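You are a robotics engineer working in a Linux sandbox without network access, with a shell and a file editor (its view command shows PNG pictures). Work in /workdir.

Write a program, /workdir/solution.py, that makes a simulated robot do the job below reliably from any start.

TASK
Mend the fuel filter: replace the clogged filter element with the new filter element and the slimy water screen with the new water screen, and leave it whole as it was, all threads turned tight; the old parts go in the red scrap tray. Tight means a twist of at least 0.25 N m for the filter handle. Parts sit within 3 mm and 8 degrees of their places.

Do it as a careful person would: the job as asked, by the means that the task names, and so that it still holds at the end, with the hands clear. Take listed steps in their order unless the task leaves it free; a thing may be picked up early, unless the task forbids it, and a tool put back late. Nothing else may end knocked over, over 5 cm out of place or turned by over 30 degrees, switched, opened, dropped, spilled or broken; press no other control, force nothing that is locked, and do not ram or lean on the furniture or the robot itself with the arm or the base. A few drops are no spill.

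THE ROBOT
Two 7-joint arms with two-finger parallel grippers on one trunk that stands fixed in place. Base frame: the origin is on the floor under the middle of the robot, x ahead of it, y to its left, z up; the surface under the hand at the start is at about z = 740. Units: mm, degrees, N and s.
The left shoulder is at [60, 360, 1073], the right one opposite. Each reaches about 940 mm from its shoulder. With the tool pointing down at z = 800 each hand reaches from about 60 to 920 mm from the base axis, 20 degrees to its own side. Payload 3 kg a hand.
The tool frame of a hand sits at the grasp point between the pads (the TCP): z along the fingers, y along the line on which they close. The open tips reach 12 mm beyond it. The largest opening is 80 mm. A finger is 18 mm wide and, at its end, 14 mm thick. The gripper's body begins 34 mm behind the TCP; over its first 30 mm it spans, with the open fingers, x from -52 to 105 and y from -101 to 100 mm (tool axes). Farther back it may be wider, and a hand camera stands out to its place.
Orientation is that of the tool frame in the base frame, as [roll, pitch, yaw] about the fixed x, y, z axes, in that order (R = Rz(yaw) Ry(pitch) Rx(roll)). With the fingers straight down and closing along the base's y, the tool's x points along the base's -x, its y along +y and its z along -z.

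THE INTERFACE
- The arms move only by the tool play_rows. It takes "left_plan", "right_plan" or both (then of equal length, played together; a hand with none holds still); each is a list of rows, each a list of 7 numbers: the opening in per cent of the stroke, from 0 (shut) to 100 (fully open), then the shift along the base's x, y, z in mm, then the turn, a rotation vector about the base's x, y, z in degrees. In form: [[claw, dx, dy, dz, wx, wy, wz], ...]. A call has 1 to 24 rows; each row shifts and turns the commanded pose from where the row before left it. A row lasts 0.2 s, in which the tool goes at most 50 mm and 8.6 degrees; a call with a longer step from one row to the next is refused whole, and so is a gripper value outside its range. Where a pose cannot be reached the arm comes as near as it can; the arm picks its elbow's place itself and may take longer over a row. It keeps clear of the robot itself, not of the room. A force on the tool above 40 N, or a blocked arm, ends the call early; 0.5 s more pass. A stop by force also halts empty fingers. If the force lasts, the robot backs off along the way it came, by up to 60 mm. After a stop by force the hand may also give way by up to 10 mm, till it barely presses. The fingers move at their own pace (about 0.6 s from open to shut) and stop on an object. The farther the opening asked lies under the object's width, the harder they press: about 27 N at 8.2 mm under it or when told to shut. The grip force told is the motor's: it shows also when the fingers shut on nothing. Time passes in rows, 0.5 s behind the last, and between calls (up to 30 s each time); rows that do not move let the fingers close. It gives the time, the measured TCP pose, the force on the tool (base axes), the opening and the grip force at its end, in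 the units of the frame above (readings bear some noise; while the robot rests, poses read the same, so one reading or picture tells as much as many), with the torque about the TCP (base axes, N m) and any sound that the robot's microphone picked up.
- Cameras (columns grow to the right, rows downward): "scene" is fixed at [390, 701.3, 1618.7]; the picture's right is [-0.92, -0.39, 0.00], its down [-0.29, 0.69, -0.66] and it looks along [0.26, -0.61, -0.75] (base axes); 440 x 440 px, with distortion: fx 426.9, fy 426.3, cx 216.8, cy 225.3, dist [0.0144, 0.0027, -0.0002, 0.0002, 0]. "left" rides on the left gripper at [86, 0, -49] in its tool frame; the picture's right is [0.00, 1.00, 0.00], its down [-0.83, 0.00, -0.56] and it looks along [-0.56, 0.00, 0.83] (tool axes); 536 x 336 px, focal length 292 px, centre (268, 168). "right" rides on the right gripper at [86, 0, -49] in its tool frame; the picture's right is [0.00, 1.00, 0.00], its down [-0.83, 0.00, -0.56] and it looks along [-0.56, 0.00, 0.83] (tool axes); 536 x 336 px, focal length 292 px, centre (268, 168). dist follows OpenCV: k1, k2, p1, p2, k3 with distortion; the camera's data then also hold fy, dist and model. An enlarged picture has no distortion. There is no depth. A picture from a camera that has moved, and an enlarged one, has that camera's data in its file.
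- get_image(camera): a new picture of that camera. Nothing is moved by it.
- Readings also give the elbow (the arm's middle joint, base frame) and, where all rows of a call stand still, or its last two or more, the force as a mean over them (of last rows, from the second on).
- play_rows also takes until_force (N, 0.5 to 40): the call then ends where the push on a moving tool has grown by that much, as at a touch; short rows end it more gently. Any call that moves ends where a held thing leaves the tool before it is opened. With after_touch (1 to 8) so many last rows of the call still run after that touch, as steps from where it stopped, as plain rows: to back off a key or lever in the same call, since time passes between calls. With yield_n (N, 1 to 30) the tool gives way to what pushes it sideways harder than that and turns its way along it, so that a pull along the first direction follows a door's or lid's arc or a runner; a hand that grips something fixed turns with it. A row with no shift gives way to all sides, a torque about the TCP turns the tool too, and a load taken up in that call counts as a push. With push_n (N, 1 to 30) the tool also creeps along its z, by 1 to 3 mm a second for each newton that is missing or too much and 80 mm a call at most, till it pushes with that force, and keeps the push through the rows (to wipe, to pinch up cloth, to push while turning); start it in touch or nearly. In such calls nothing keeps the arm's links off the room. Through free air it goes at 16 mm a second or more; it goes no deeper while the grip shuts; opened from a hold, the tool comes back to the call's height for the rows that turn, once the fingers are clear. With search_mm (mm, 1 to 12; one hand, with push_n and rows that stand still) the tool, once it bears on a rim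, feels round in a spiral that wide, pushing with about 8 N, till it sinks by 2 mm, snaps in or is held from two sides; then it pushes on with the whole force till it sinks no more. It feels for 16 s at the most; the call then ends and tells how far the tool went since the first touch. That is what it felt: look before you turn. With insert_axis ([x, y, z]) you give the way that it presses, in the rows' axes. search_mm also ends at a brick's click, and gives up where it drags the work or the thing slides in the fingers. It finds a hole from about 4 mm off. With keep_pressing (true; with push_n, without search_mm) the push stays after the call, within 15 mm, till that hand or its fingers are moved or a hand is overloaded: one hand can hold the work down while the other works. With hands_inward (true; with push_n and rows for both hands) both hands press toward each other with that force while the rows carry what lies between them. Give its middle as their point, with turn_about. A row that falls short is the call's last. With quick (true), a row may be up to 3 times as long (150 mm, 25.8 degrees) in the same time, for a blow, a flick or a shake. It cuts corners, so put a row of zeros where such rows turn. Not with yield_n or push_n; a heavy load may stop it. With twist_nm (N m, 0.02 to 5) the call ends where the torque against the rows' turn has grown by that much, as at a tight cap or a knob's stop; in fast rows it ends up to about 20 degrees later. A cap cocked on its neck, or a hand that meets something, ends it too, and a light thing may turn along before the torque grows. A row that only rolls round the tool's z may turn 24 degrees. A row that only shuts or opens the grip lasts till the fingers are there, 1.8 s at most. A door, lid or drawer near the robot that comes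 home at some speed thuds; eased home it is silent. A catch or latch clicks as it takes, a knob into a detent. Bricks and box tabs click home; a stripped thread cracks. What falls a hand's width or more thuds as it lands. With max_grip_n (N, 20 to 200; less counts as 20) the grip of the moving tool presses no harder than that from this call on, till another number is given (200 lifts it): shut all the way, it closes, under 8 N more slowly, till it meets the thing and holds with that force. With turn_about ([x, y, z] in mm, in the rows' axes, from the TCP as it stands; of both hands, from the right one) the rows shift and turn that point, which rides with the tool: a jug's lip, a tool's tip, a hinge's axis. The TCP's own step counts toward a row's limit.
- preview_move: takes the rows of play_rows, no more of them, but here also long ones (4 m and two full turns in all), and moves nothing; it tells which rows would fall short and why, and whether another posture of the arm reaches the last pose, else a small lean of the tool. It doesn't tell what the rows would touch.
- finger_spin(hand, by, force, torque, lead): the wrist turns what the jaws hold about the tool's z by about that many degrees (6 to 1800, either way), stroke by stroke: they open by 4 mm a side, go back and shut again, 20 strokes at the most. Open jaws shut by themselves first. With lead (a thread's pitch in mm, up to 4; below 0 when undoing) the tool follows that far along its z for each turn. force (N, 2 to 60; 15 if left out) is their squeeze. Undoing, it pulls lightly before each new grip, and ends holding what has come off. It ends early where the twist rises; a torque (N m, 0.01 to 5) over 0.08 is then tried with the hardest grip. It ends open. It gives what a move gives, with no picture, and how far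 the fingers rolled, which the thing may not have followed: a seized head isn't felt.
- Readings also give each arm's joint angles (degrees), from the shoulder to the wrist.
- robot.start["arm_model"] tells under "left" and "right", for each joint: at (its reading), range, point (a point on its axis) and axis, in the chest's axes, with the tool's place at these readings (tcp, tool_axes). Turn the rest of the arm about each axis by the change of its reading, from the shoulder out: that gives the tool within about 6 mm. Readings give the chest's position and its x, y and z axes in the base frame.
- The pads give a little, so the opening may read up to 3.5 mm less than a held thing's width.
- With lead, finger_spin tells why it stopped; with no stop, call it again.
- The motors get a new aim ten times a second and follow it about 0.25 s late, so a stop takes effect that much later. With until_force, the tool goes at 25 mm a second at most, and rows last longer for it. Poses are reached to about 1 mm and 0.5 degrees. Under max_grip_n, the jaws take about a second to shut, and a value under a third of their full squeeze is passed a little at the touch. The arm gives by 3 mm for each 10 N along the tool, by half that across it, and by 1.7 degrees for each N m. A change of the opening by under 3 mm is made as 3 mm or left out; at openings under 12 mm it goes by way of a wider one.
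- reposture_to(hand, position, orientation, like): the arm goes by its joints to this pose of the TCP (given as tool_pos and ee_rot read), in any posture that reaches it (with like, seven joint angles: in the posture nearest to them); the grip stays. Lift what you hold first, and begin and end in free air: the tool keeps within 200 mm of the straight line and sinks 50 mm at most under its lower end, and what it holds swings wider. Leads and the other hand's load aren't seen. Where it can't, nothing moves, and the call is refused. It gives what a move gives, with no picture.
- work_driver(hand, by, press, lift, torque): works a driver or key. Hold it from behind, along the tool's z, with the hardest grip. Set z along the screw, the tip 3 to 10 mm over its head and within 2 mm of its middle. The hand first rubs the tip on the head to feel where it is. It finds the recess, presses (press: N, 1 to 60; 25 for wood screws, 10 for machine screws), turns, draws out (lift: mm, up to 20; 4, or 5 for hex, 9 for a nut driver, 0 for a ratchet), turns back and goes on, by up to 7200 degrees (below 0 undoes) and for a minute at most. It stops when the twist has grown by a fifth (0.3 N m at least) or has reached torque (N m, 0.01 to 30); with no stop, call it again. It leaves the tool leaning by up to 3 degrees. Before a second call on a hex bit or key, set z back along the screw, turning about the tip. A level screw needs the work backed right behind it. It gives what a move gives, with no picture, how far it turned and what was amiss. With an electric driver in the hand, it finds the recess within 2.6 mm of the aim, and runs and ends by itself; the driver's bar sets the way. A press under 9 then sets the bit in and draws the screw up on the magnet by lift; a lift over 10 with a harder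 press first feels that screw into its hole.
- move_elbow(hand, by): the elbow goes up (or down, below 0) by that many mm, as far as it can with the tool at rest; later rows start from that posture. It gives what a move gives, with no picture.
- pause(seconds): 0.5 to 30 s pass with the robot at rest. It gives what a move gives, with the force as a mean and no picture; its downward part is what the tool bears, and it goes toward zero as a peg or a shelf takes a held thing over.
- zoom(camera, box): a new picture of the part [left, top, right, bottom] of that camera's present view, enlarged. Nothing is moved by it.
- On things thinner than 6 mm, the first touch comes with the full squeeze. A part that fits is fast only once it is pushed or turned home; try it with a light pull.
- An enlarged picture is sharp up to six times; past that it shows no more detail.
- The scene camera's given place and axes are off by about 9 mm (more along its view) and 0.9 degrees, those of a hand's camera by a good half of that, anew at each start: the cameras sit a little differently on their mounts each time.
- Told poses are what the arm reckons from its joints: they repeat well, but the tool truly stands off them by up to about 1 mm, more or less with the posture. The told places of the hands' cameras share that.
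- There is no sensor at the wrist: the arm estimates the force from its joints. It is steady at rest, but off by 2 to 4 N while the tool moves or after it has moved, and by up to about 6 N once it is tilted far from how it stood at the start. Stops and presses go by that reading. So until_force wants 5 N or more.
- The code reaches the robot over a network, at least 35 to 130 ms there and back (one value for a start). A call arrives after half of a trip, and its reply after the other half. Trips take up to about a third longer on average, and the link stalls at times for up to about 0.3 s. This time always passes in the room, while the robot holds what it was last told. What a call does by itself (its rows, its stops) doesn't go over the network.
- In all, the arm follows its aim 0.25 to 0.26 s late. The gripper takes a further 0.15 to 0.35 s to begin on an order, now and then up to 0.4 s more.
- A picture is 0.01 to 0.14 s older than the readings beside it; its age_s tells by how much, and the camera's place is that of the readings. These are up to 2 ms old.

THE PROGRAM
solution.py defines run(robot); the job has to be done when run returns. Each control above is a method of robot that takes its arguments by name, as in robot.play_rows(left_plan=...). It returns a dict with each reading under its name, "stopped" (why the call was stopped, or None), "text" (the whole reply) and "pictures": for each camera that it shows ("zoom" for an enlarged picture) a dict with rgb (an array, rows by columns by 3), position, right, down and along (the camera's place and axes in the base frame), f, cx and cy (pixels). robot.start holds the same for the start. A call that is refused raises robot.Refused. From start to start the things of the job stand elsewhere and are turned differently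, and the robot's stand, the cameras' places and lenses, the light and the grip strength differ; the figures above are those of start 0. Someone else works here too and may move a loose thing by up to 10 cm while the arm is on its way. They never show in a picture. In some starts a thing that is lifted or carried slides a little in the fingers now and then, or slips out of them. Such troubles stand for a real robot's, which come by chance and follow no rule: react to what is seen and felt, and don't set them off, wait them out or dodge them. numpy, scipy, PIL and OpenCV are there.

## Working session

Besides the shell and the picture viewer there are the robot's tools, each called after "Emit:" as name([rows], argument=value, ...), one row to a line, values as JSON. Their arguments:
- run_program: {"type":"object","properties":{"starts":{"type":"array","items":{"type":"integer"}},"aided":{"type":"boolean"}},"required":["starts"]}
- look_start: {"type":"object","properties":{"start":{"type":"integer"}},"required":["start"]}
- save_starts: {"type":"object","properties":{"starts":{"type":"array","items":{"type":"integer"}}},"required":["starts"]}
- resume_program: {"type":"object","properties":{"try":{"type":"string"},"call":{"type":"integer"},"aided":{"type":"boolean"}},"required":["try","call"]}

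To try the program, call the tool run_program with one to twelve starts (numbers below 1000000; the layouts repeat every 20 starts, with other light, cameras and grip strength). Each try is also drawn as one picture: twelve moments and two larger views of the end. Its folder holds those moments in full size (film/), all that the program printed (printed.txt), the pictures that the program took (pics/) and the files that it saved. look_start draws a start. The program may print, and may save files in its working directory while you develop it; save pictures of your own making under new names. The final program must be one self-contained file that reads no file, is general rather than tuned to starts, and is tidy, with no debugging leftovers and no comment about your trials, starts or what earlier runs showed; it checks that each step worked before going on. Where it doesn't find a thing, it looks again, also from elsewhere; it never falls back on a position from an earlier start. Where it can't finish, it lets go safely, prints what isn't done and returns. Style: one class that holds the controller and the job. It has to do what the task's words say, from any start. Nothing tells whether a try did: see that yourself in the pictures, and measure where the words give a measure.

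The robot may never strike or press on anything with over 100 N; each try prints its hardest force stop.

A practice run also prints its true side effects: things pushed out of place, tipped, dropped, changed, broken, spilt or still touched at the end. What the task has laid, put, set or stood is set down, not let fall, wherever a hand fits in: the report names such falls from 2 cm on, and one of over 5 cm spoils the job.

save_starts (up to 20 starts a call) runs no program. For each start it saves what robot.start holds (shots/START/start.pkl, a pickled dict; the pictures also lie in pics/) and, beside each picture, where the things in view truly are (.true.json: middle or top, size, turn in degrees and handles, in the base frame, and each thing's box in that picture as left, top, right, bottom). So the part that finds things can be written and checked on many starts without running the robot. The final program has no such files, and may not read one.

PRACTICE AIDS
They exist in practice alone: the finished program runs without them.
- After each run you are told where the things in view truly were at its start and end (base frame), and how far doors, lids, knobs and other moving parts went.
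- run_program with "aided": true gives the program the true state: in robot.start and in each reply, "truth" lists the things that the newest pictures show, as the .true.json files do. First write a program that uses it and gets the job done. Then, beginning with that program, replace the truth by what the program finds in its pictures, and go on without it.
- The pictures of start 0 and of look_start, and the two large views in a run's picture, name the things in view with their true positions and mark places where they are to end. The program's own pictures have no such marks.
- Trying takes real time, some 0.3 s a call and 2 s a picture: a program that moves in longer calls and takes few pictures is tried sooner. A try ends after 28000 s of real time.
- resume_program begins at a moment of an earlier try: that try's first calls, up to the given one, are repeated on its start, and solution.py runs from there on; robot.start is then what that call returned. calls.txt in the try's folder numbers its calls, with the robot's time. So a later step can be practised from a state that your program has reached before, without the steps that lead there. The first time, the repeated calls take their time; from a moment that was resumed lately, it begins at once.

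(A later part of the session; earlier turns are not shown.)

```bash
cd /workdir && cat src/e_job.py; cat dev/lib.py dev/st.py
```

```text
# ------------------------------------------------------------------------------------------------ job

STACK = [OLD_SCREEN, OLD_ELEMENT, SPRING, COVER, HANDLE]
STEPS = [(HANDLE, ASIDE), (COVER, ASIDE), (SPRING, ASIDE), (OLD_ELEMENT, TRAY), (OLD_SCREEN, TRAY),
         (NEW_SCREEN, POST), (NEW_ELEMENT, POST), (SPRING, POST), (COVER, POST), (HANDLE, POST)]
DOWN = turn(y=180)
# Where the left hand looks from, as a step from its home; the right hand mirrors it.
LOOKOUTS = np.array([[0, 0, 0, 0, 0, 0], [-40, -80, 0, 0, 22, 0], [220, -100, -40, 0, 10, 0],
                     [200, 120, -40, 0, 0, -50], [100, -130, -40, 0, 0, 35]], float)
ON_TABLE = [8, 8, 0.1, 0.03, 0.03, 10]
ON_POST = [0.5, 0.5, 4, 0.3, 0.3, 10]
IN_HAND = [1.5, 0.5, 1.5, 0.15, 1.5, 0.5]
SURE = 0.25
TIGHT = 0.75
ATTEMPTS = 8


class FilterMender:
    """The controller of both arms and the job that they do.  A step that fails raises RuntimeError."""

    def __init__(self, robot):
        self.robot, self.state = robot, dict(robot.start)
        self.arms = {hand: make_arm(robot.start, hand) for hand in SIDES}
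        self.tones = {hand: table_tone(robot.start["pictures"][hand]) for hand in SIDES}
        self.mounts = dict.fromkeys(SIDES, np.eye(4))
        self.openings = dict.fromkeys(SIDES, 80)
        self.poses, self.views, self.held = {}, [], None

    # ------------------------------------------------------------------------------------------ moving

    def call(self, control, **arguments):
        try:
            reply = getattr(self.robot, control)(**arguments)
        except self.robot.Refused as refusal:
            raise RuntimeError(f"{control} was refused: {refusal}") from refusal
        self.state.update(reply)
        return reply

    def tool(self, hand):
        pose = shift(*self.state[f"{hand}_tool_pos"])
        pose[:3, :3] = Rotation.from_euler("xyz", self.state[f"{hand}_ee_rot"], degrees=True).as_matrix()
        return pose

    def width(self, hand):
        return self.state[f"{hand}_gripper_width"]

    def rows(self, hand, steps):
        return {f"{hand}_plan": [[self.openings[hand] / 0.8, *map(float, step)] for step in steps]}

    def play(self, hand, steps, **options):
        """Plays steps from the hand's present pose; True if they all ran."""
        for first in range(0, len(steps), 24):
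            stopped = self.call("play_rows", **self.rows(hand, steps[first:first + 24]), **options)["stopped"]
            if self.held and self.held.hand == hand and self.width(hand) < self.held.grip.width - 6:
                name, self.held = self.held.name, None
                raise RuntimeError(f"the {name} is not in the fingers")
            if stopped:
                return False
        return True

    def steps_to(self, hand, goal, mm, degrees):
        poses = along([self.tool(hand), goal], mm, degrees)
        return difference(poses[:-1], poses[1:])

    def move(self, hand, *way):
        """Goes through free air, coming to rest at every pose of the way."""
        for goal in way:
            if np.abs(difference(self.tool(hand), goal)).max() < 2:
                continue
            done = self.play(hand, self.steps_to(hand, goal, 30 if self.held else 45, 8))
            if not done or gap(self.tool(hand), goal) > 8:
                raise RuntimeError(f"the {hand} hand did not get through: {self.state['stopped']}")

    def settle(self, hand, goal):
        """Goes to a pose and trims the error that the arm is left with."""
        self.move(hand, goal)
        for _ in range(3):
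            if np.abs(difference(self.tool(hand), goal)).max() > 0.4:
                self.play(hand, self.steps_to(hand, goal, 5, 2))

    def feel(self, hand, goal, force, mm):
        """Goes slowly toward a pose until something pushes back; returns how far short of it that leaves the tool."""
        self.play(hand, self.steps_to(hand, goal, mm, 2), until_force=force)
        return gap(self.tool(hand), goal)

    def spin(self, hand, angle, on_thread, **options):
        """Rolls an upright tool about the post, rising or sinking with the thread if it turns the handle."""
        count = int(np.ceil(abs(angle) / (15 if on_thread else 22)))
        return self.play(hand, [np.array([0, 0, on_thread * PITCH / 360, 0, 0, 1]) * angle / count] * count, **options)

    def set_jaws(self, hand, opening):
        self.openings[hand] = opening
        self.play(hand, np.zeros((1, 6)))

    def pinch(self, hand, name, grip):
        """Closes on a part, no farther than the full squeeze needs, and checks its width."""
        self.set_jaws(hand, grip.width - 10)
        if abs(self.width(hand) - grip.width) > 4:
            self.set_jaws(hand, opening_for(grip))
            self.poses.pop(name, None)
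            raise RuntimeError(f"the fingers missed the {name}")

    def reposture(self, hand, pose, joints):
        angles = Rotation.from_matrix(pose[:3, :3]).as_euler("xyz", degrees=True)
        self.call("reposture_to", hand=hand, position=pose[:3, 3].tolist(), orientation=angles.tolist(),
                  like=[float(angle) for angle in joints])

    def reaches(self, hand, way):
        poses = np.array([self.tool(hand), *way])
        steps = [step for step in difference(poses[:-1], poses[1:]) if np.abs(step).max() > 0.5]
        return "fall short" not in self.call("preview_move", **self.rows(hand, steps))["text"]

    def go_home(self, hand):
        """Takes an empty hand up and back to where it overlooks the table."""
        tool, home = self.tool(hand), high_up(hand, DOWN)
        top = high_up(hand, tool)
        if tool[2, 3] < top[2, 3] - 50:
            way = route(tool, top, hand_cloud(80), self.obstacles(hand, None, 10))
            for goal in way or [at_height(tool, top[2, 3]), top]:
                if gap(self.tool(hand), goal) > 3:
                    self.play(hand, self.steps_to(hand, goal, 45, 8))
        if self.openings[hand] < 80:
            self.set_jaws(hand, 80)
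        if np.abs(difference(self.tool(hand), home)).max() > 3:
            self.reposture(hand, home, self.robot.start[f"{hand}_joint angles"])

    # ------------------------------------------------------------------------------------------ seeing

    def solids(self, *but):
        return [solid for name, pose in self.poses.items() if name not in but
                for solid in placed(MODELS[name].shape, pose)]

    def seat(self, name):
        return self.poses[FILTER] @ shift(z=MODELS[name].seat)

    def on_post(self, name):
        x, y, z = (inverse(self.poses[FILTER]) @ self.poses[name])[:3, 3]
        return name == FILTER or (np.hypot(x, y) < 8 and z > 30)

    def assembly(self):
        """The filter with the parts that are on it, as one shape, and the solids of all other things."""
        names = [name for name in self.poses if self.on_post(name)]
        shape = self.solids(*(name for name in self.poses if name not in names))
        return placed(shape, inverse(self.poses[FILTER])), self.solids(*names)

    def look(self, hand, part=None):
        """A view from a hand's camera, or of a part of its picture."""
        if part is None:
            picture = self.call("get_image", camera=hand)["pictures"][hand]
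        else:
            picture = self.call("zoom", camera=hand, box=part)["pictures"]["zoom"]
        blinds = [solid for side in SIDES
                  for solid in placed(fingers(self.width(side)) + HAND_BODY * (side != hand), self.tool(side))]
        if self.held:
            blinds += placed(MODELS[self.held.name].shape, self.tool(self.held.hand) @ self.held.pose)
        return make_view(hand, picture, self.tones[hand], self.mounts[hand], blinds)

    def look_round(self):
        self.views = [self.look(hand) for hand in SIDES]

    def look_from(self, lookout):
        for hand, side in SIDES.items():
            self.move(hand, moved(high_up(hand, DOWN), lookout * [1, side, 1, side, 1, side]))
        self.look_round()

    def enlarged(self, name, pose):
        """Views of the place of a thing, as much enlarged as is of use."""
        model, views = MODELS[name], []
        middle = middle_of(model, pose)
        for view in self.views:
            if in_sight(view, apply(pose, model.cloud), self.solids(name)).mean() < 0.15:
                continue
            frame = np.array(view.image.shape[1::-1])
            scale = min(1.9, 300 / model.size) / pixels_per_mm(view, middle)
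            size = frame / min(scale, 6)
            corner = np.clip(project(view, middle) - size / 2, 0, frame - size)
            views.append(view if scale < 1.5 else self.look(view.hand, [round(c) for c in (*corner, *corner + size)]))
        return views

    def post_guess(self, name, pose):
        model = MODELS[name]
        centred = at_height(self.seat(name), pose[2, 3])
        return [centred @ attitude for attitude in attitudes(model, 10, (0,))], lattice(3, z=9), ON_POST

    def guesses(self, name):
        """Where a thing may be, the likeliest first: poses, shifts to try on them and the play for a fit."""
        model, height = MODELS[name], self.poses[FILTER][2, 3]
        if name in self.poses and self.on_post(name):
            yield self.post_guess(name, self.poses[name])
        elif name in self.poses:
            yield [self.poses[name]], lattice(3, 9, 9), ON_TABLE
        if model.seat and all(abs(MODELS[other].seat or 0) < model.seat
                              for other in self.poses if other != name and self.on_post(other)):
            yield self.post_guess(name, self.seat(name))
        others = self.solids(name, *[TRAY] * bool(model.seat))
        for pose in likely_places(self.views, model, model.shape, height, others, 4):
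            spot = np.r_[middle_of(model, pose)[:2], height]
            spot[2] += TRAY_FLOOR * (name != TRAY and self.in_tray(spot))
            yield ([resting(model, attitude, spot) for attitude in attitudes(model, 15)],
                   lattice(model.grain / 2, 1.5 * model.grain, 1.5 * model.grain), ON_TABLE)

    def recognise(self, name, views, guess):
        """Notes a thing's pose if the views bear the guess out."""
        model = MODELS[name]
        score, pose = match(views, model, model.shape, *guess, self.solids(name)) if views else (0, None)
        if score >= SURE:
            self.poses[name] = pose
        return score >= SURE

    def spot_thing(self, name):
        return any(self.recognise(name, self.enlarged(name, guess[0][0]), guess) for guess in self.guesses(name))

    def find(self, name):
        """Looks for a thing from the hands' homes and then from elsewhere."""
        if self.spot_thing(name):
            return
        for lookout in LOOKOUTS[1:]:
            self.look_from(lookout)
            if found := self.spot_thing(name):
                break
        self.look_from(LOOKOUTS[0])
        if not found:
            raise RuntimeError(f"the {name} is nowhere to be seen")

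    def survey(self, wanted):
        """Makes sure of the part that is wanted, and looks for whatever has left its place on the table."""
        self.look_round()
        for name in [name for name in self.poses if name != wanted and not self.on_post(name)]:
            if likeness(self.views, placed(MODELS[name].shape, self.poses[name]), self.solids(name), 3)[0] < SURE:
                self.spot_thing(name)
        self.find(wanted)

    def sight_filter(self):
        """Finds the filter roughly, from above."""
        model = MODELS[FILTER]
        shape = model.shape + [solid for name in STACK[:-1] for solid in placed(MODELS[name].shape, shift(z=MODELS[name].seat))]
        for lookout in LOOKOUTS:
            self.look_from(lookout)
            for pose in likely_places(self.views, model, shape, TABLE_HEIGHT, [], 3):
                view = max(self.views, key=lambda v: in_sight(v, apply(pose, model.cloud), []).mean())
                score, pose = match([view], model, shape, [pose @ a for a in attitudes(model, 20)],
                                    lattice(6, 18, 18), ON_TABLE, [])
                if score >= 0.7 * SURE:
                    return shape, pose
        raise RuntimeError("the filter is nowhere to be seen")

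    def measure_filter(self):
        """Views the filter from close by and from all sides, which also tells how the cameras sit on the hands."""
        model = MODELS[FILTER]
        shape, rough = self.sight_filter()
        sightings = []
        for hand, side in SIDES.items():
            for heading, lean, away in ((-80, 18, 255), (0, 12, 330), (0, 30, 230), (80, 18, 255)):
                lens = shift(*middle_of(model, rough)) @ turn(y=-lean) @ turn(z=side * heading) @ DOWN @ turn(y=-34)
                self.play(hand, self.steps_to(hand, lens @ shift(z=-away) @ inverse(LENS), 45, 8))
                view = self.look(hand)
                score, pose = match([view], model, shape, [rough], lattice(4, 20, 20), [8, 8, 8, 1, 1, 3], [])
                if score >= SURE:
                    sightings.append(Record(view=view, pose=pose))
            self.go_home(hand)
        if min(sum(sighting.view.hand == hand for sighting in sightings) for hand in SIDES) < 2:
            raise RuntimeError("the filter could not be measured")
        self.poses[FILTER], self.mounts = calibrate(sightings, model.cloud[::8])
        self.poses.update({name: self.seat(name) for name in STACK})

    def sight_post(self, view):
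        """The shift from where the filter is known to stand to where this hand, in this posture, sees it."""
        shape, others = self.assembly()
        pose = fit([view], shape, self.poses[FILTER], [2, 2, 0.1, 0.01, 0.01, 0.05], others)
        return shift(*(pose - self.poses[FILTER])[:2, 3])

    def sight_part(self, name, view):
        """Takes a close look at a part that ought to be right before the hand."""
        pose = self.poses[name]
        guess = self.post_guess(name, pose) if self.on_post(name) else ([pose], lattice(3, 15, 15), ON_TABLE)
        if not self.recognise(name, [view], guess):
            del self.poses[name]
            raise RuntimeError(f"the {name} is not where it was expected")

    def sight_held(self, view):
        """Measures how the held part lies between the pads; True if that is about as it was thought."""
        held, model = self.held, MODELS[self.held.name]
        own = Record(**dict(vars(view), camera=inverse(self.tool(held.hand)) @ view.camera,
                            blinds=fingers(self.width(held.hand))))
        shape = placed(model.shape, held.pose)
        stayed = match([own], model, shape, [np.eye(4)], lattice(2, 2, 0, 2), IN_HAND, [])
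        slid = match([own], model, shape, [turn(y=angle) for angle in range(-30, 31, 6)], lattice(3, 12, 0, 12),
                     IN_HAND, [])
        score, change = slid if slid[0] > 1.15 * stayed[0] else stayed
        if score >= 0.6 * SURE:
            held.pose = change @ held.pose
        return score < 0.6 * SURE or np.abs(difference(np.eye(4), change)).max() < 6

    def in_tray(self, point):
        return TRAY in self.poses and (np.abs(apply(inverse(self.poses[TRAY]), point[None])) < [90, 60, 45]).all()

    def is_at(self, name, place):
        if name not in self.poses:
            return False
        pose = self.poses[name]
        if place == POST:
            return self.on_post(name) and gap(pose, self.seat(name)) < 2.8 + THREAD_LENGTH * (name == HANDLE)
        return self.in_tray(middle_of(MODELS[name], pose)) if place == TRAY else not self.on_post(name)

    # ---------------------------------------------------------------------------------------- planning

    def obstacles(self, hand, part, margin=0):
        """What a hand must not touch.  The filter and the part to be taken are known best and get the least room."""
        idle = next(side for side in SIDES if side != hand)
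        solids = [box((0, 1500), (-900, 900), (0, self.poses[FILTER][2, 3] + 2 + margin))] if self.poses else []
        solids += placed(HAND_BODY, self.tool(idle), 25)
        for name, pose in self.poses.items():
            room = 0 if name == part or self.on_post(name) else {TRAY: 4, LEAFLET: 15}.get(name, 7)
            solids += placed(MODELS[name].shape, pose, room + margin)
        return solids

    def spots(self, hand, name, place):
        """Points where a part can be stood, and their costs."""
        base = self.poses[FILTER]
        if place == POST:
            return self.seat(name)[None, :3, 3], np.zeros(1)
        if place == TRAY:
            inside = lattice(1, 2, 1) * [27, 24, 0] + [0, 0, TRAY_FLOOR]
            spots, others = apply(self.poses[TRAY], inside), self.solids(name, TRAY)
            costs, least = np.abs(inside[:, :2]) @ [-0.2, 0.3], 38
        else:
            lanes = [box((0, 280), (-70, 70), (0, 50), base @ turn(z=heading)) for heading in (-120, 120)]
            spots, others = bare_table(self.views, base[2, 3], 70), self.solids(name) + lanes
            costs, least = 0.05 * np.linalg.norm(spots[:, :2] - high_up(hand, DOWN)[:2, 3], axis=1), 50
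        room = np.min([distance(solid, spots + [0, 0, 15]) for solid in others], 0)
        costs += 0.4 * np.maximum(120 - room, 0) + 0.12 * np.linalg.norm(spots - base[:3, 3], axis=1)
        chosen = best_apart(spots, np.where(room > least, costs, np.inf), 20 if place == TRAY else 60, 10)
        return spots[chosen], costs[chosen]

    def clear_and_in_reach(self, hand, grip, ways, solids):
        """For ways that begin with the open hand at a part: their postures there, and the strain of each."""
        ways = np.array(ways)
        joints, strain = postures_for(self.arms[hand], ways[:, 0], solids)
        for poses in (ways[:, 0], ways[:, 0] @ shift(z=-35), backed(ways[:, 0])):
            open_ways = np.flatnonzero(np.isfinite(strain).any(1))
            if len(open_ways):
                strain[open_ways[collides(hand_cloud(opening_for(grip)), poses[open_ways], solids)]] = np.inf
        return joints, strain

    def set_downs(self, hand, name, grip, hold, place, spots):
        """Ways to stand a part that lies at `hold` in the tool's frame; each leads from the place upward."""
        model, ways, costs = MODELS[name], [], []
        tilts = {0} if place == POST or abs(grip.lean) < 90 else {-90, 90} if 90 in model.tilts else {-116, 116}
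        for tilt, heading in itertools.product(tilts, ALL_ROUND):
            tool = resting(model, turn(z=heading) @ turn(*tilt * hold[1, :3]), (0, 0, 0)) @ inverse(hold)
            for spot, cost in zip(*spots) if tool[2, 2] < 0 else ():
                down = shift(*spot) @ tool
                ways.append(off_post(model, down) if place == POST else [down, shift(z=45) @ down])
                costs.append(cost)
        if not ways:
            return []
        solids = self.obstacles(hand, None)
        strain = self.clear_and_in_reach(hand, grip, ways, solids)[1].min(1)
        return [Record(cost=cost + extra, way=way) for way, cost, extra in zip(ways, costs, strain) if extra < np.inf]

    def carries(self, hand, name, grip, hold, start, ends, place):
        """Routes from a pose to above each of some set-downs, the cheapest first."""
        cloud = np.vstack([hand_cloud(grip.width), apply(hold, MODELS[name].cloud)])
        solids = self.obstacles(hand, None, 8)
        for end in sorted(ends, key=lambda e: e.cost + turning_cost(start, e.way[-1])):
            above = stand_off(end.way[-1]) if place == POST else end.way[-1]
            if way := route(start, above, cloud, solids):
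                yield Record(route=way, down=end.way[::-1], whole=way + end.way[::-1] + [backed(end.way[0])])

    def grasps(self, name, grips, place, spin):
        """All ways to take a part that are clear and in reach, and after which it can be stood; the cheapest first."""
        model, pose, options = MODELS[name], self.poses[name], []
        solids = {hand: self.obstacles(hand, name) for hand in SIDES}
        with self.without(name):
            for hand in SIDES:
                spots = place and self.spots(hand, name, place)
                for rank, grip in enumerate(grips):
                    tools = [pose @ grasp_pose(grip, azimuth) for azimuth in grip.azimuths]
                    tools = [tool for tool in tools if abs(tool[2, 1]) < 0.13 and tool[2, 2] < -0.3]
                    if spin:
                        ways = [[moved(tool, np.array([0, 0, 0, 0, 0, spin * k / 4])) for k in range(5)] for tool in tools]
                    elif self.was_on_post:
                        ways = [off_post(model, tool) for tool in tools]
                    else:
                        ways = [[tool, shift(z=45) @ tool] for tool in tools]
        return options
import glob,pickle,json,sys,time
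src=''.join(open(f).read() for f in sorted(glob.glob('/workdir/src/*.py')))
exec(compile(src,'/workdir/dev/_all.py','exec')); open('/workdir/dev/_all.py','w').write(src)
np.set_printoptions(precision=1,suppress=True,linewidth=160)
def rgb_of(view):
    L,b,g=np.moveaxis(view.image,-1,0); G=L+g/1.5*2/3; s=3*L-G
    return np.clip(np.dstack([(s+b/1.5)/2,G,(s-b/1.5)/2]),0,255).astype(np.uint8)
def draw(view,shapes,S=2,crop=None,gamma=.75,others=()):
    im=cv2.resize((255*(rgb_of(view)/255)**gamma).astype(np.uint8),None,fx=S,fy=S,interpolation=cv2.INTER_CUBIC)
    allp=[]
    for sh in shapes:
        p,px,n=seen_outline(view,sh,list(others),4); o,c=find_edges(view,px,n,2); allp.append(px)
        for q,ok in zip((px+.5)*S,(c>.3)&(abs(o)<1.2)): cv2.circle(im,(int(q[0]),int(q[1])),1,(0,255,0) if ok else (0,0,255),-1)
    if crop:
        px=np.vstack(allp)
        if len(px)==0: return np.zeros((crop,crop,3),np.uint8)
        c=(px.min(0)+px.max(0))/2*S; r=max(np.ptp(px,axis=0).max()*S/2*1.3,20)
        im=cv2.warpAffine(im,np.array([[1,0,r-c[0]],[0,1,r-c[1]]])*crop/(2*r),(crop,crop),flags=cv2.INTER_LINEAR)
    return im
def sheet(ims,cols,out='/workdir/dev/m.png'):
    H=max(i.shape[0] for i in ims);W=max(i.shape[1] for i in ims)
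    M=np.zeros((H*-(-len(ims)//cols),W*cols,3),np.uint8)
    for k,i in enumerate(ims): M[k//cols*H:k//cols*H+i.shape[0],k%cols*W:k%cols*W+i.shape[1]]=i
    cv2.imwrite(out,M)
exec(open('/workdir/dev/lib.py').read())
def truth(s):
    d={}
    for c in ('scene','left','right'):
        j=json.load(open(f'shots/{s}/pics/000_{c}.true.json')); j=j if isinstance(j,list) else j.get('things',j)
        for t in j: d[t['name']]=t
    return d
def toolof(st,h):
    T=shift(*st[h+'_tool_pos']); T[:3,:3]=Rotation.from_euler('xyz',st[h+'_ee_rot'],degrees=True).as_matrix(); return T
def startviews(s):
    st=pickle.load(open(f'shots/{s}/start.pkl','rb'))
    return [make_view(h,st['pictures'][h],table_tone(st['pictures'][h]),np.eye(4),placed(fingers(80),toolof(st,h))) for h in SIDES]
if __name__=='__main__':
  ims=[]
  for s in (0,3,8,14,17):
    v=startviews(s)[s%2]; ims.append(rgb_of(v))
    c=v.colours; ims.append(np.uint8(255*np.dstack([c['white'],np.maximum(c['yellow'],c['white']),np.maximum(np.maximum(c['red'],c['yellow']),c['white'])])))
    ims.append(np.uint8(255*np.dstack([c['steel'],c['dark'],c['foreign']])*uncovered(v,[])[...,None]))
  sheet(ims,3)
```

View /workdir/start0/pics/000_scene.png

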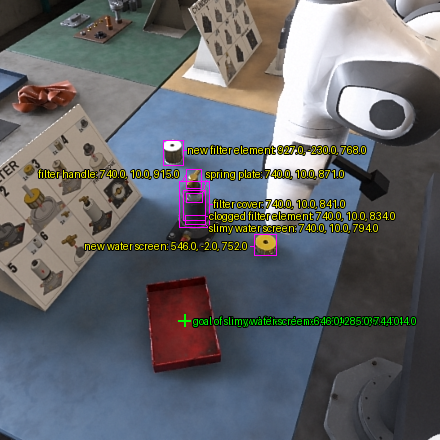

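View /workdir/start0/pics/000_left.png

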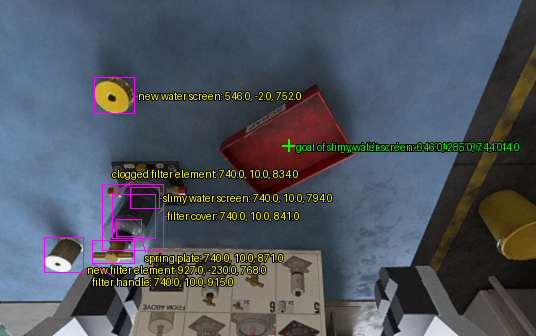

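```bash
cd /workdir && cat solution.py; ls runs; ls runs/013*; cat shots/0/pics/000_scene.true.json | head -c 3000
```

```text
import numpy as np, cv2, pickle
from scipy.spatial.transform import Rotation as Rot
from PIL import Image
DOWN=np.diag([-1.,1,-1])
def Rz(a): return Rot.from_euler('z',a,degrees=True).as_matrix()
def Ry(a): return Rot.from_euler('y',a,degrees=True).as_matrix()
def Rx(a): return Rot.from_euler('x',a,degrees=True).as_matrix()
class B:
    def __init__(s,robot):
        s.r=robot; s.s=robot.start; s.claw={'left':100,'right':100}; s.n=0; s.cmd={h:(s.pos(h),s.rot(h)) for h in ('left','right')}
    def pos(s,h): return np.array(s.s[h+'_tool_pos'],float)
    def rot(s,h): return Rot.from_euler('xyz',s.s[h+'_ee_rot'],degrees=True).as_matrix()
    def show(s,h,tag=''):
        d=s.s
        f=lambda v:' '.join(f'{x:g}' for x in v)
        print(f"{tag} p={f(d[h+'_tool_pos'])} F={f(d[h+'_ft_force'])} T={f(d[h+'_torque'])} w={d[h+'_gripper_width']} g={d[h+'_grasp_force']} q7={d[h+'_joint angles'][6]}",(d['stopped'] or '')[:90],[ (k,v) for k,v in d.items() if 'sound' in k or 'heard' in k] or '')
    def rows(s,h,rows,**k):
        s.s=s.r.play_rows(**{h+'_plan':[[float(x) for x in r] for r in rows]},**k)
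        p,R=s.cmd[h]
        for r in rows: p=p+np.array(r[1:4],float); R=Rot.from_rotvec(r[4:7],degrees=True).as_matrix()@R
        if s.s['stopped'] or 'push_n' in k or 'turn_about' in k or 'yield_n' in k: p,R=s.pos(h),s.rot(h)
        s.cmd[h]=(p,R); return s.s
    def go(s,h,p,R=None,step=45,claw=None,tag='go',**k):
        if claw is not None: s.claw[h]=claw
        d=np.array(p,float)-s.cmd[h][0]
        w=np.zeros(3) if R is None else Rot.from_matrix(R@s.cmd[h][1].T).as_rotvec(degrees=True)
        n=int(max(1,np.ceil(np.linalg.norm(d)/step),np.ceil(np.linalg.norm(w)/8)))
        rows=[[s.claw[h],*(d/n),*(w/n)]]*n
        for i in range(0,n,24):
            s.rows(h,rows[i:i+24],**k)
            if s.s['stopped']: break
        s.show(h,tag)
    def grip(s,h,c,**k):
        s.claw[h]=c; s.rows(h,[[c,0,0,0,0,0,0]],**k); s.show(h,'grip')
    def pic(s,cam,name,box=None):
        r=s.r.get_image(camera=cam) if box is None else s.r.zoom(camera=cam,box=box)
        p=r['pictures'][cam if box is None else 'zoom']
        Image.fromarray(p['rgb']).save(name+'.png')
        pickle.dump((p,r.get('truth')),open(name+'.pkl','wb'))
        return p
    def spin(s,h,deg,dz=0,per=20,**k):
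        n=int(np.ceil(abs(deg)/per))
        for i in range(0,n,24):
            s.rows(h,[[s.claw[h],0,0,dz/n,0,0,deg/n]]*min(24,n-i),**k)
            if s.s['stopped']: break
        s.show(h,'spin')
    def truth(s,*names):
        r=s.r.get_image(camera='scene')
        for t in r.get('truth',[]):
            if any(n in t['name'] for n in names): print('   ',t['name'],t.get('centre'),t['yaw'],t.get('tilt'),{k:v for k,v in t.items() if k not in('name','centre','yaw','tilt','size','foot_top_z')} or '')
def run(robot):
    b=B(robot); up=np.array([0,0,1.])
    tr={t['name']:t for t in robot.start['truth']}
    F=np.array(tr['filter handle']['centre'],float)*[1,1,0]; h='right' if F[1]<0 else 'left'
    o='left' if h=='right' else 'right'
    b.go(o,[430,330*(1 if o=='left' else -1),1150])
    r=robot.preview_move(**{h+'_plan':[[100,100,0,-100,0,0,0],[100,600,0,0,0,0,0],[100,-600,0,0,0,0,170],[100,0,0,0,0,0,170]]})
    print({k:v for k,v in r.items() if 'left' not in k and 'right' not in k})
    r=robot.preview_move(**{h+'_plan':[[100,100,0,-100,0,0,0]]})
    print({k:v for k,v in r.items()})
    b.go(h,F+up*1000,DOWN); q7=b.s[h+'_joint angles'][6]
    b.spin(h,-90); 
    b.go(h,F+up*919); z=919
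    for i in range(14):
        b.grip(h,0); b.spin(h,180,.75)
        p=b.cmd[h][0].copy()
        if i>5:
            b.go(h,p+up*12,step=3,until_force=8,tag='pull')
            if not b.s['stopped']: break
            b.go(h,p)
        b.grip(h,100); b.spin(h,-180)
    b.truth('handle'); b.go(h,F+up*960); b.truth('handle')
    b.go(h,F+up*935); b.go(h,F+up*915,step=2,until_force=6,tag='touch'); b.truth('handle')
    tw=.3 if F[0]<700 else .5
    b.spin(h,-180,-.75,per=15,twist_nm=tw); b.truth('handle')
    for i in range(14):
        b.grip(h,100); b.spin(h,180); b.grip(h,0); R0=b.rot(h); b.spin(h,-180,-.75,per=15,twist_nm=tw); b.truth('handle')
        if b.s['stopped']: print(b.s['text'][:600]); break
    b.s=robot.pause(seconds=1); b.show(h,'pause')
    for i in range(3 if F[1]<0 else 16):
        b.spin(h,-3,per=3); b.truth('handle')
        if 'crack' in b.s['text']: print(b.s['text']); break
    b.grip(h,100); b.go(h,F+up*1000)
002_start1
003_start5
004_start5
005_start5
006_start25
007_start5
008_start5
009_start5
010_start12
010_start25
010_start4
010_start5
010_start6
010_start7
011_start7
012_start7
013_start2
013_start3
013_start8
013_start9
runs/013_start2:
calls.txt
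film
film.png
pics
printed.txt
solution.py

runs/013_start3:
calls.txt
film
film.png
pics
printed.txt
solution.py

runs/013_start8:
calls.txt
film
film.png
pics
printed.txt
solution.py

runs/013_start9:
calls.txt
film
film.png
pics
printed.txt
solution.py
{"time_s": 0.0, "things": [{"name": "new water screen", "centre": [546.0, -2.0, 752.0], "size": [54.0, 54.0, 24.0], "yaw": 167.0, "tilt": 0, "foot_top_z": [740.0, 764.0], "box": [254, 234, 276, 255]}, {"name": "new filter element", "centre": [927.0, -230.0, 768.0], "size": [56.0, 56.0, 56.0], "yaw": 175.0, "tilt": 0, "foot_top_z": [740.0, 796.0], "box": [163, 140, 183, 165]}, {"name": "spring plate", "centre": [740.0, 10.0, 871.0], "size": [40.0, 40.0, 18.0], "yaw": -90.0, "tilt": 0, "foot_top_z": [862.0, 880.0], "box": [186, 193, 202, 202]}, {"name": "filter cover", "centre": [740.0, 10.0, 841.0], "size": [71.0, 71.0, 119.0], "yaw": -90.0, "tilt": 0, "foot_top_z": [782.0, 901.0], "box": [179, 181, 209, 227]}, {"name": "filter handle", "centre": [740.0, 10.0, 915.0], "size": [60.0, 22.0, 28.0], "yaw": -90.0, "tilt": 0, "foot_top_z": [901.0, 929.0], "box": [186, 169, 201, 188]}, {"name": "clogged filter element", "centre": [740.0, 10.0, 834.0], "size": [56.0, 56.0, 56.0], "yaw": -90.0, "tilt": 0, "foot_top_z": [806.0, 862.0], "box": [183, 190, 205, 220]}, {"name": "slimy water screen", "centre": [740.0, 10.0, 794.0], "size": [54.0, 54.0, 24.0], "yaw": -90.0, "tilt": 0, "foot_top_z": [782.0, 806.0], "box": [185, 215, 205, 224]}, {"name": "red scrap tray", "top": [646.0, 285.0, 744.0], "size": [190.0, 130.0], "yaw": -57.0}]}
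```

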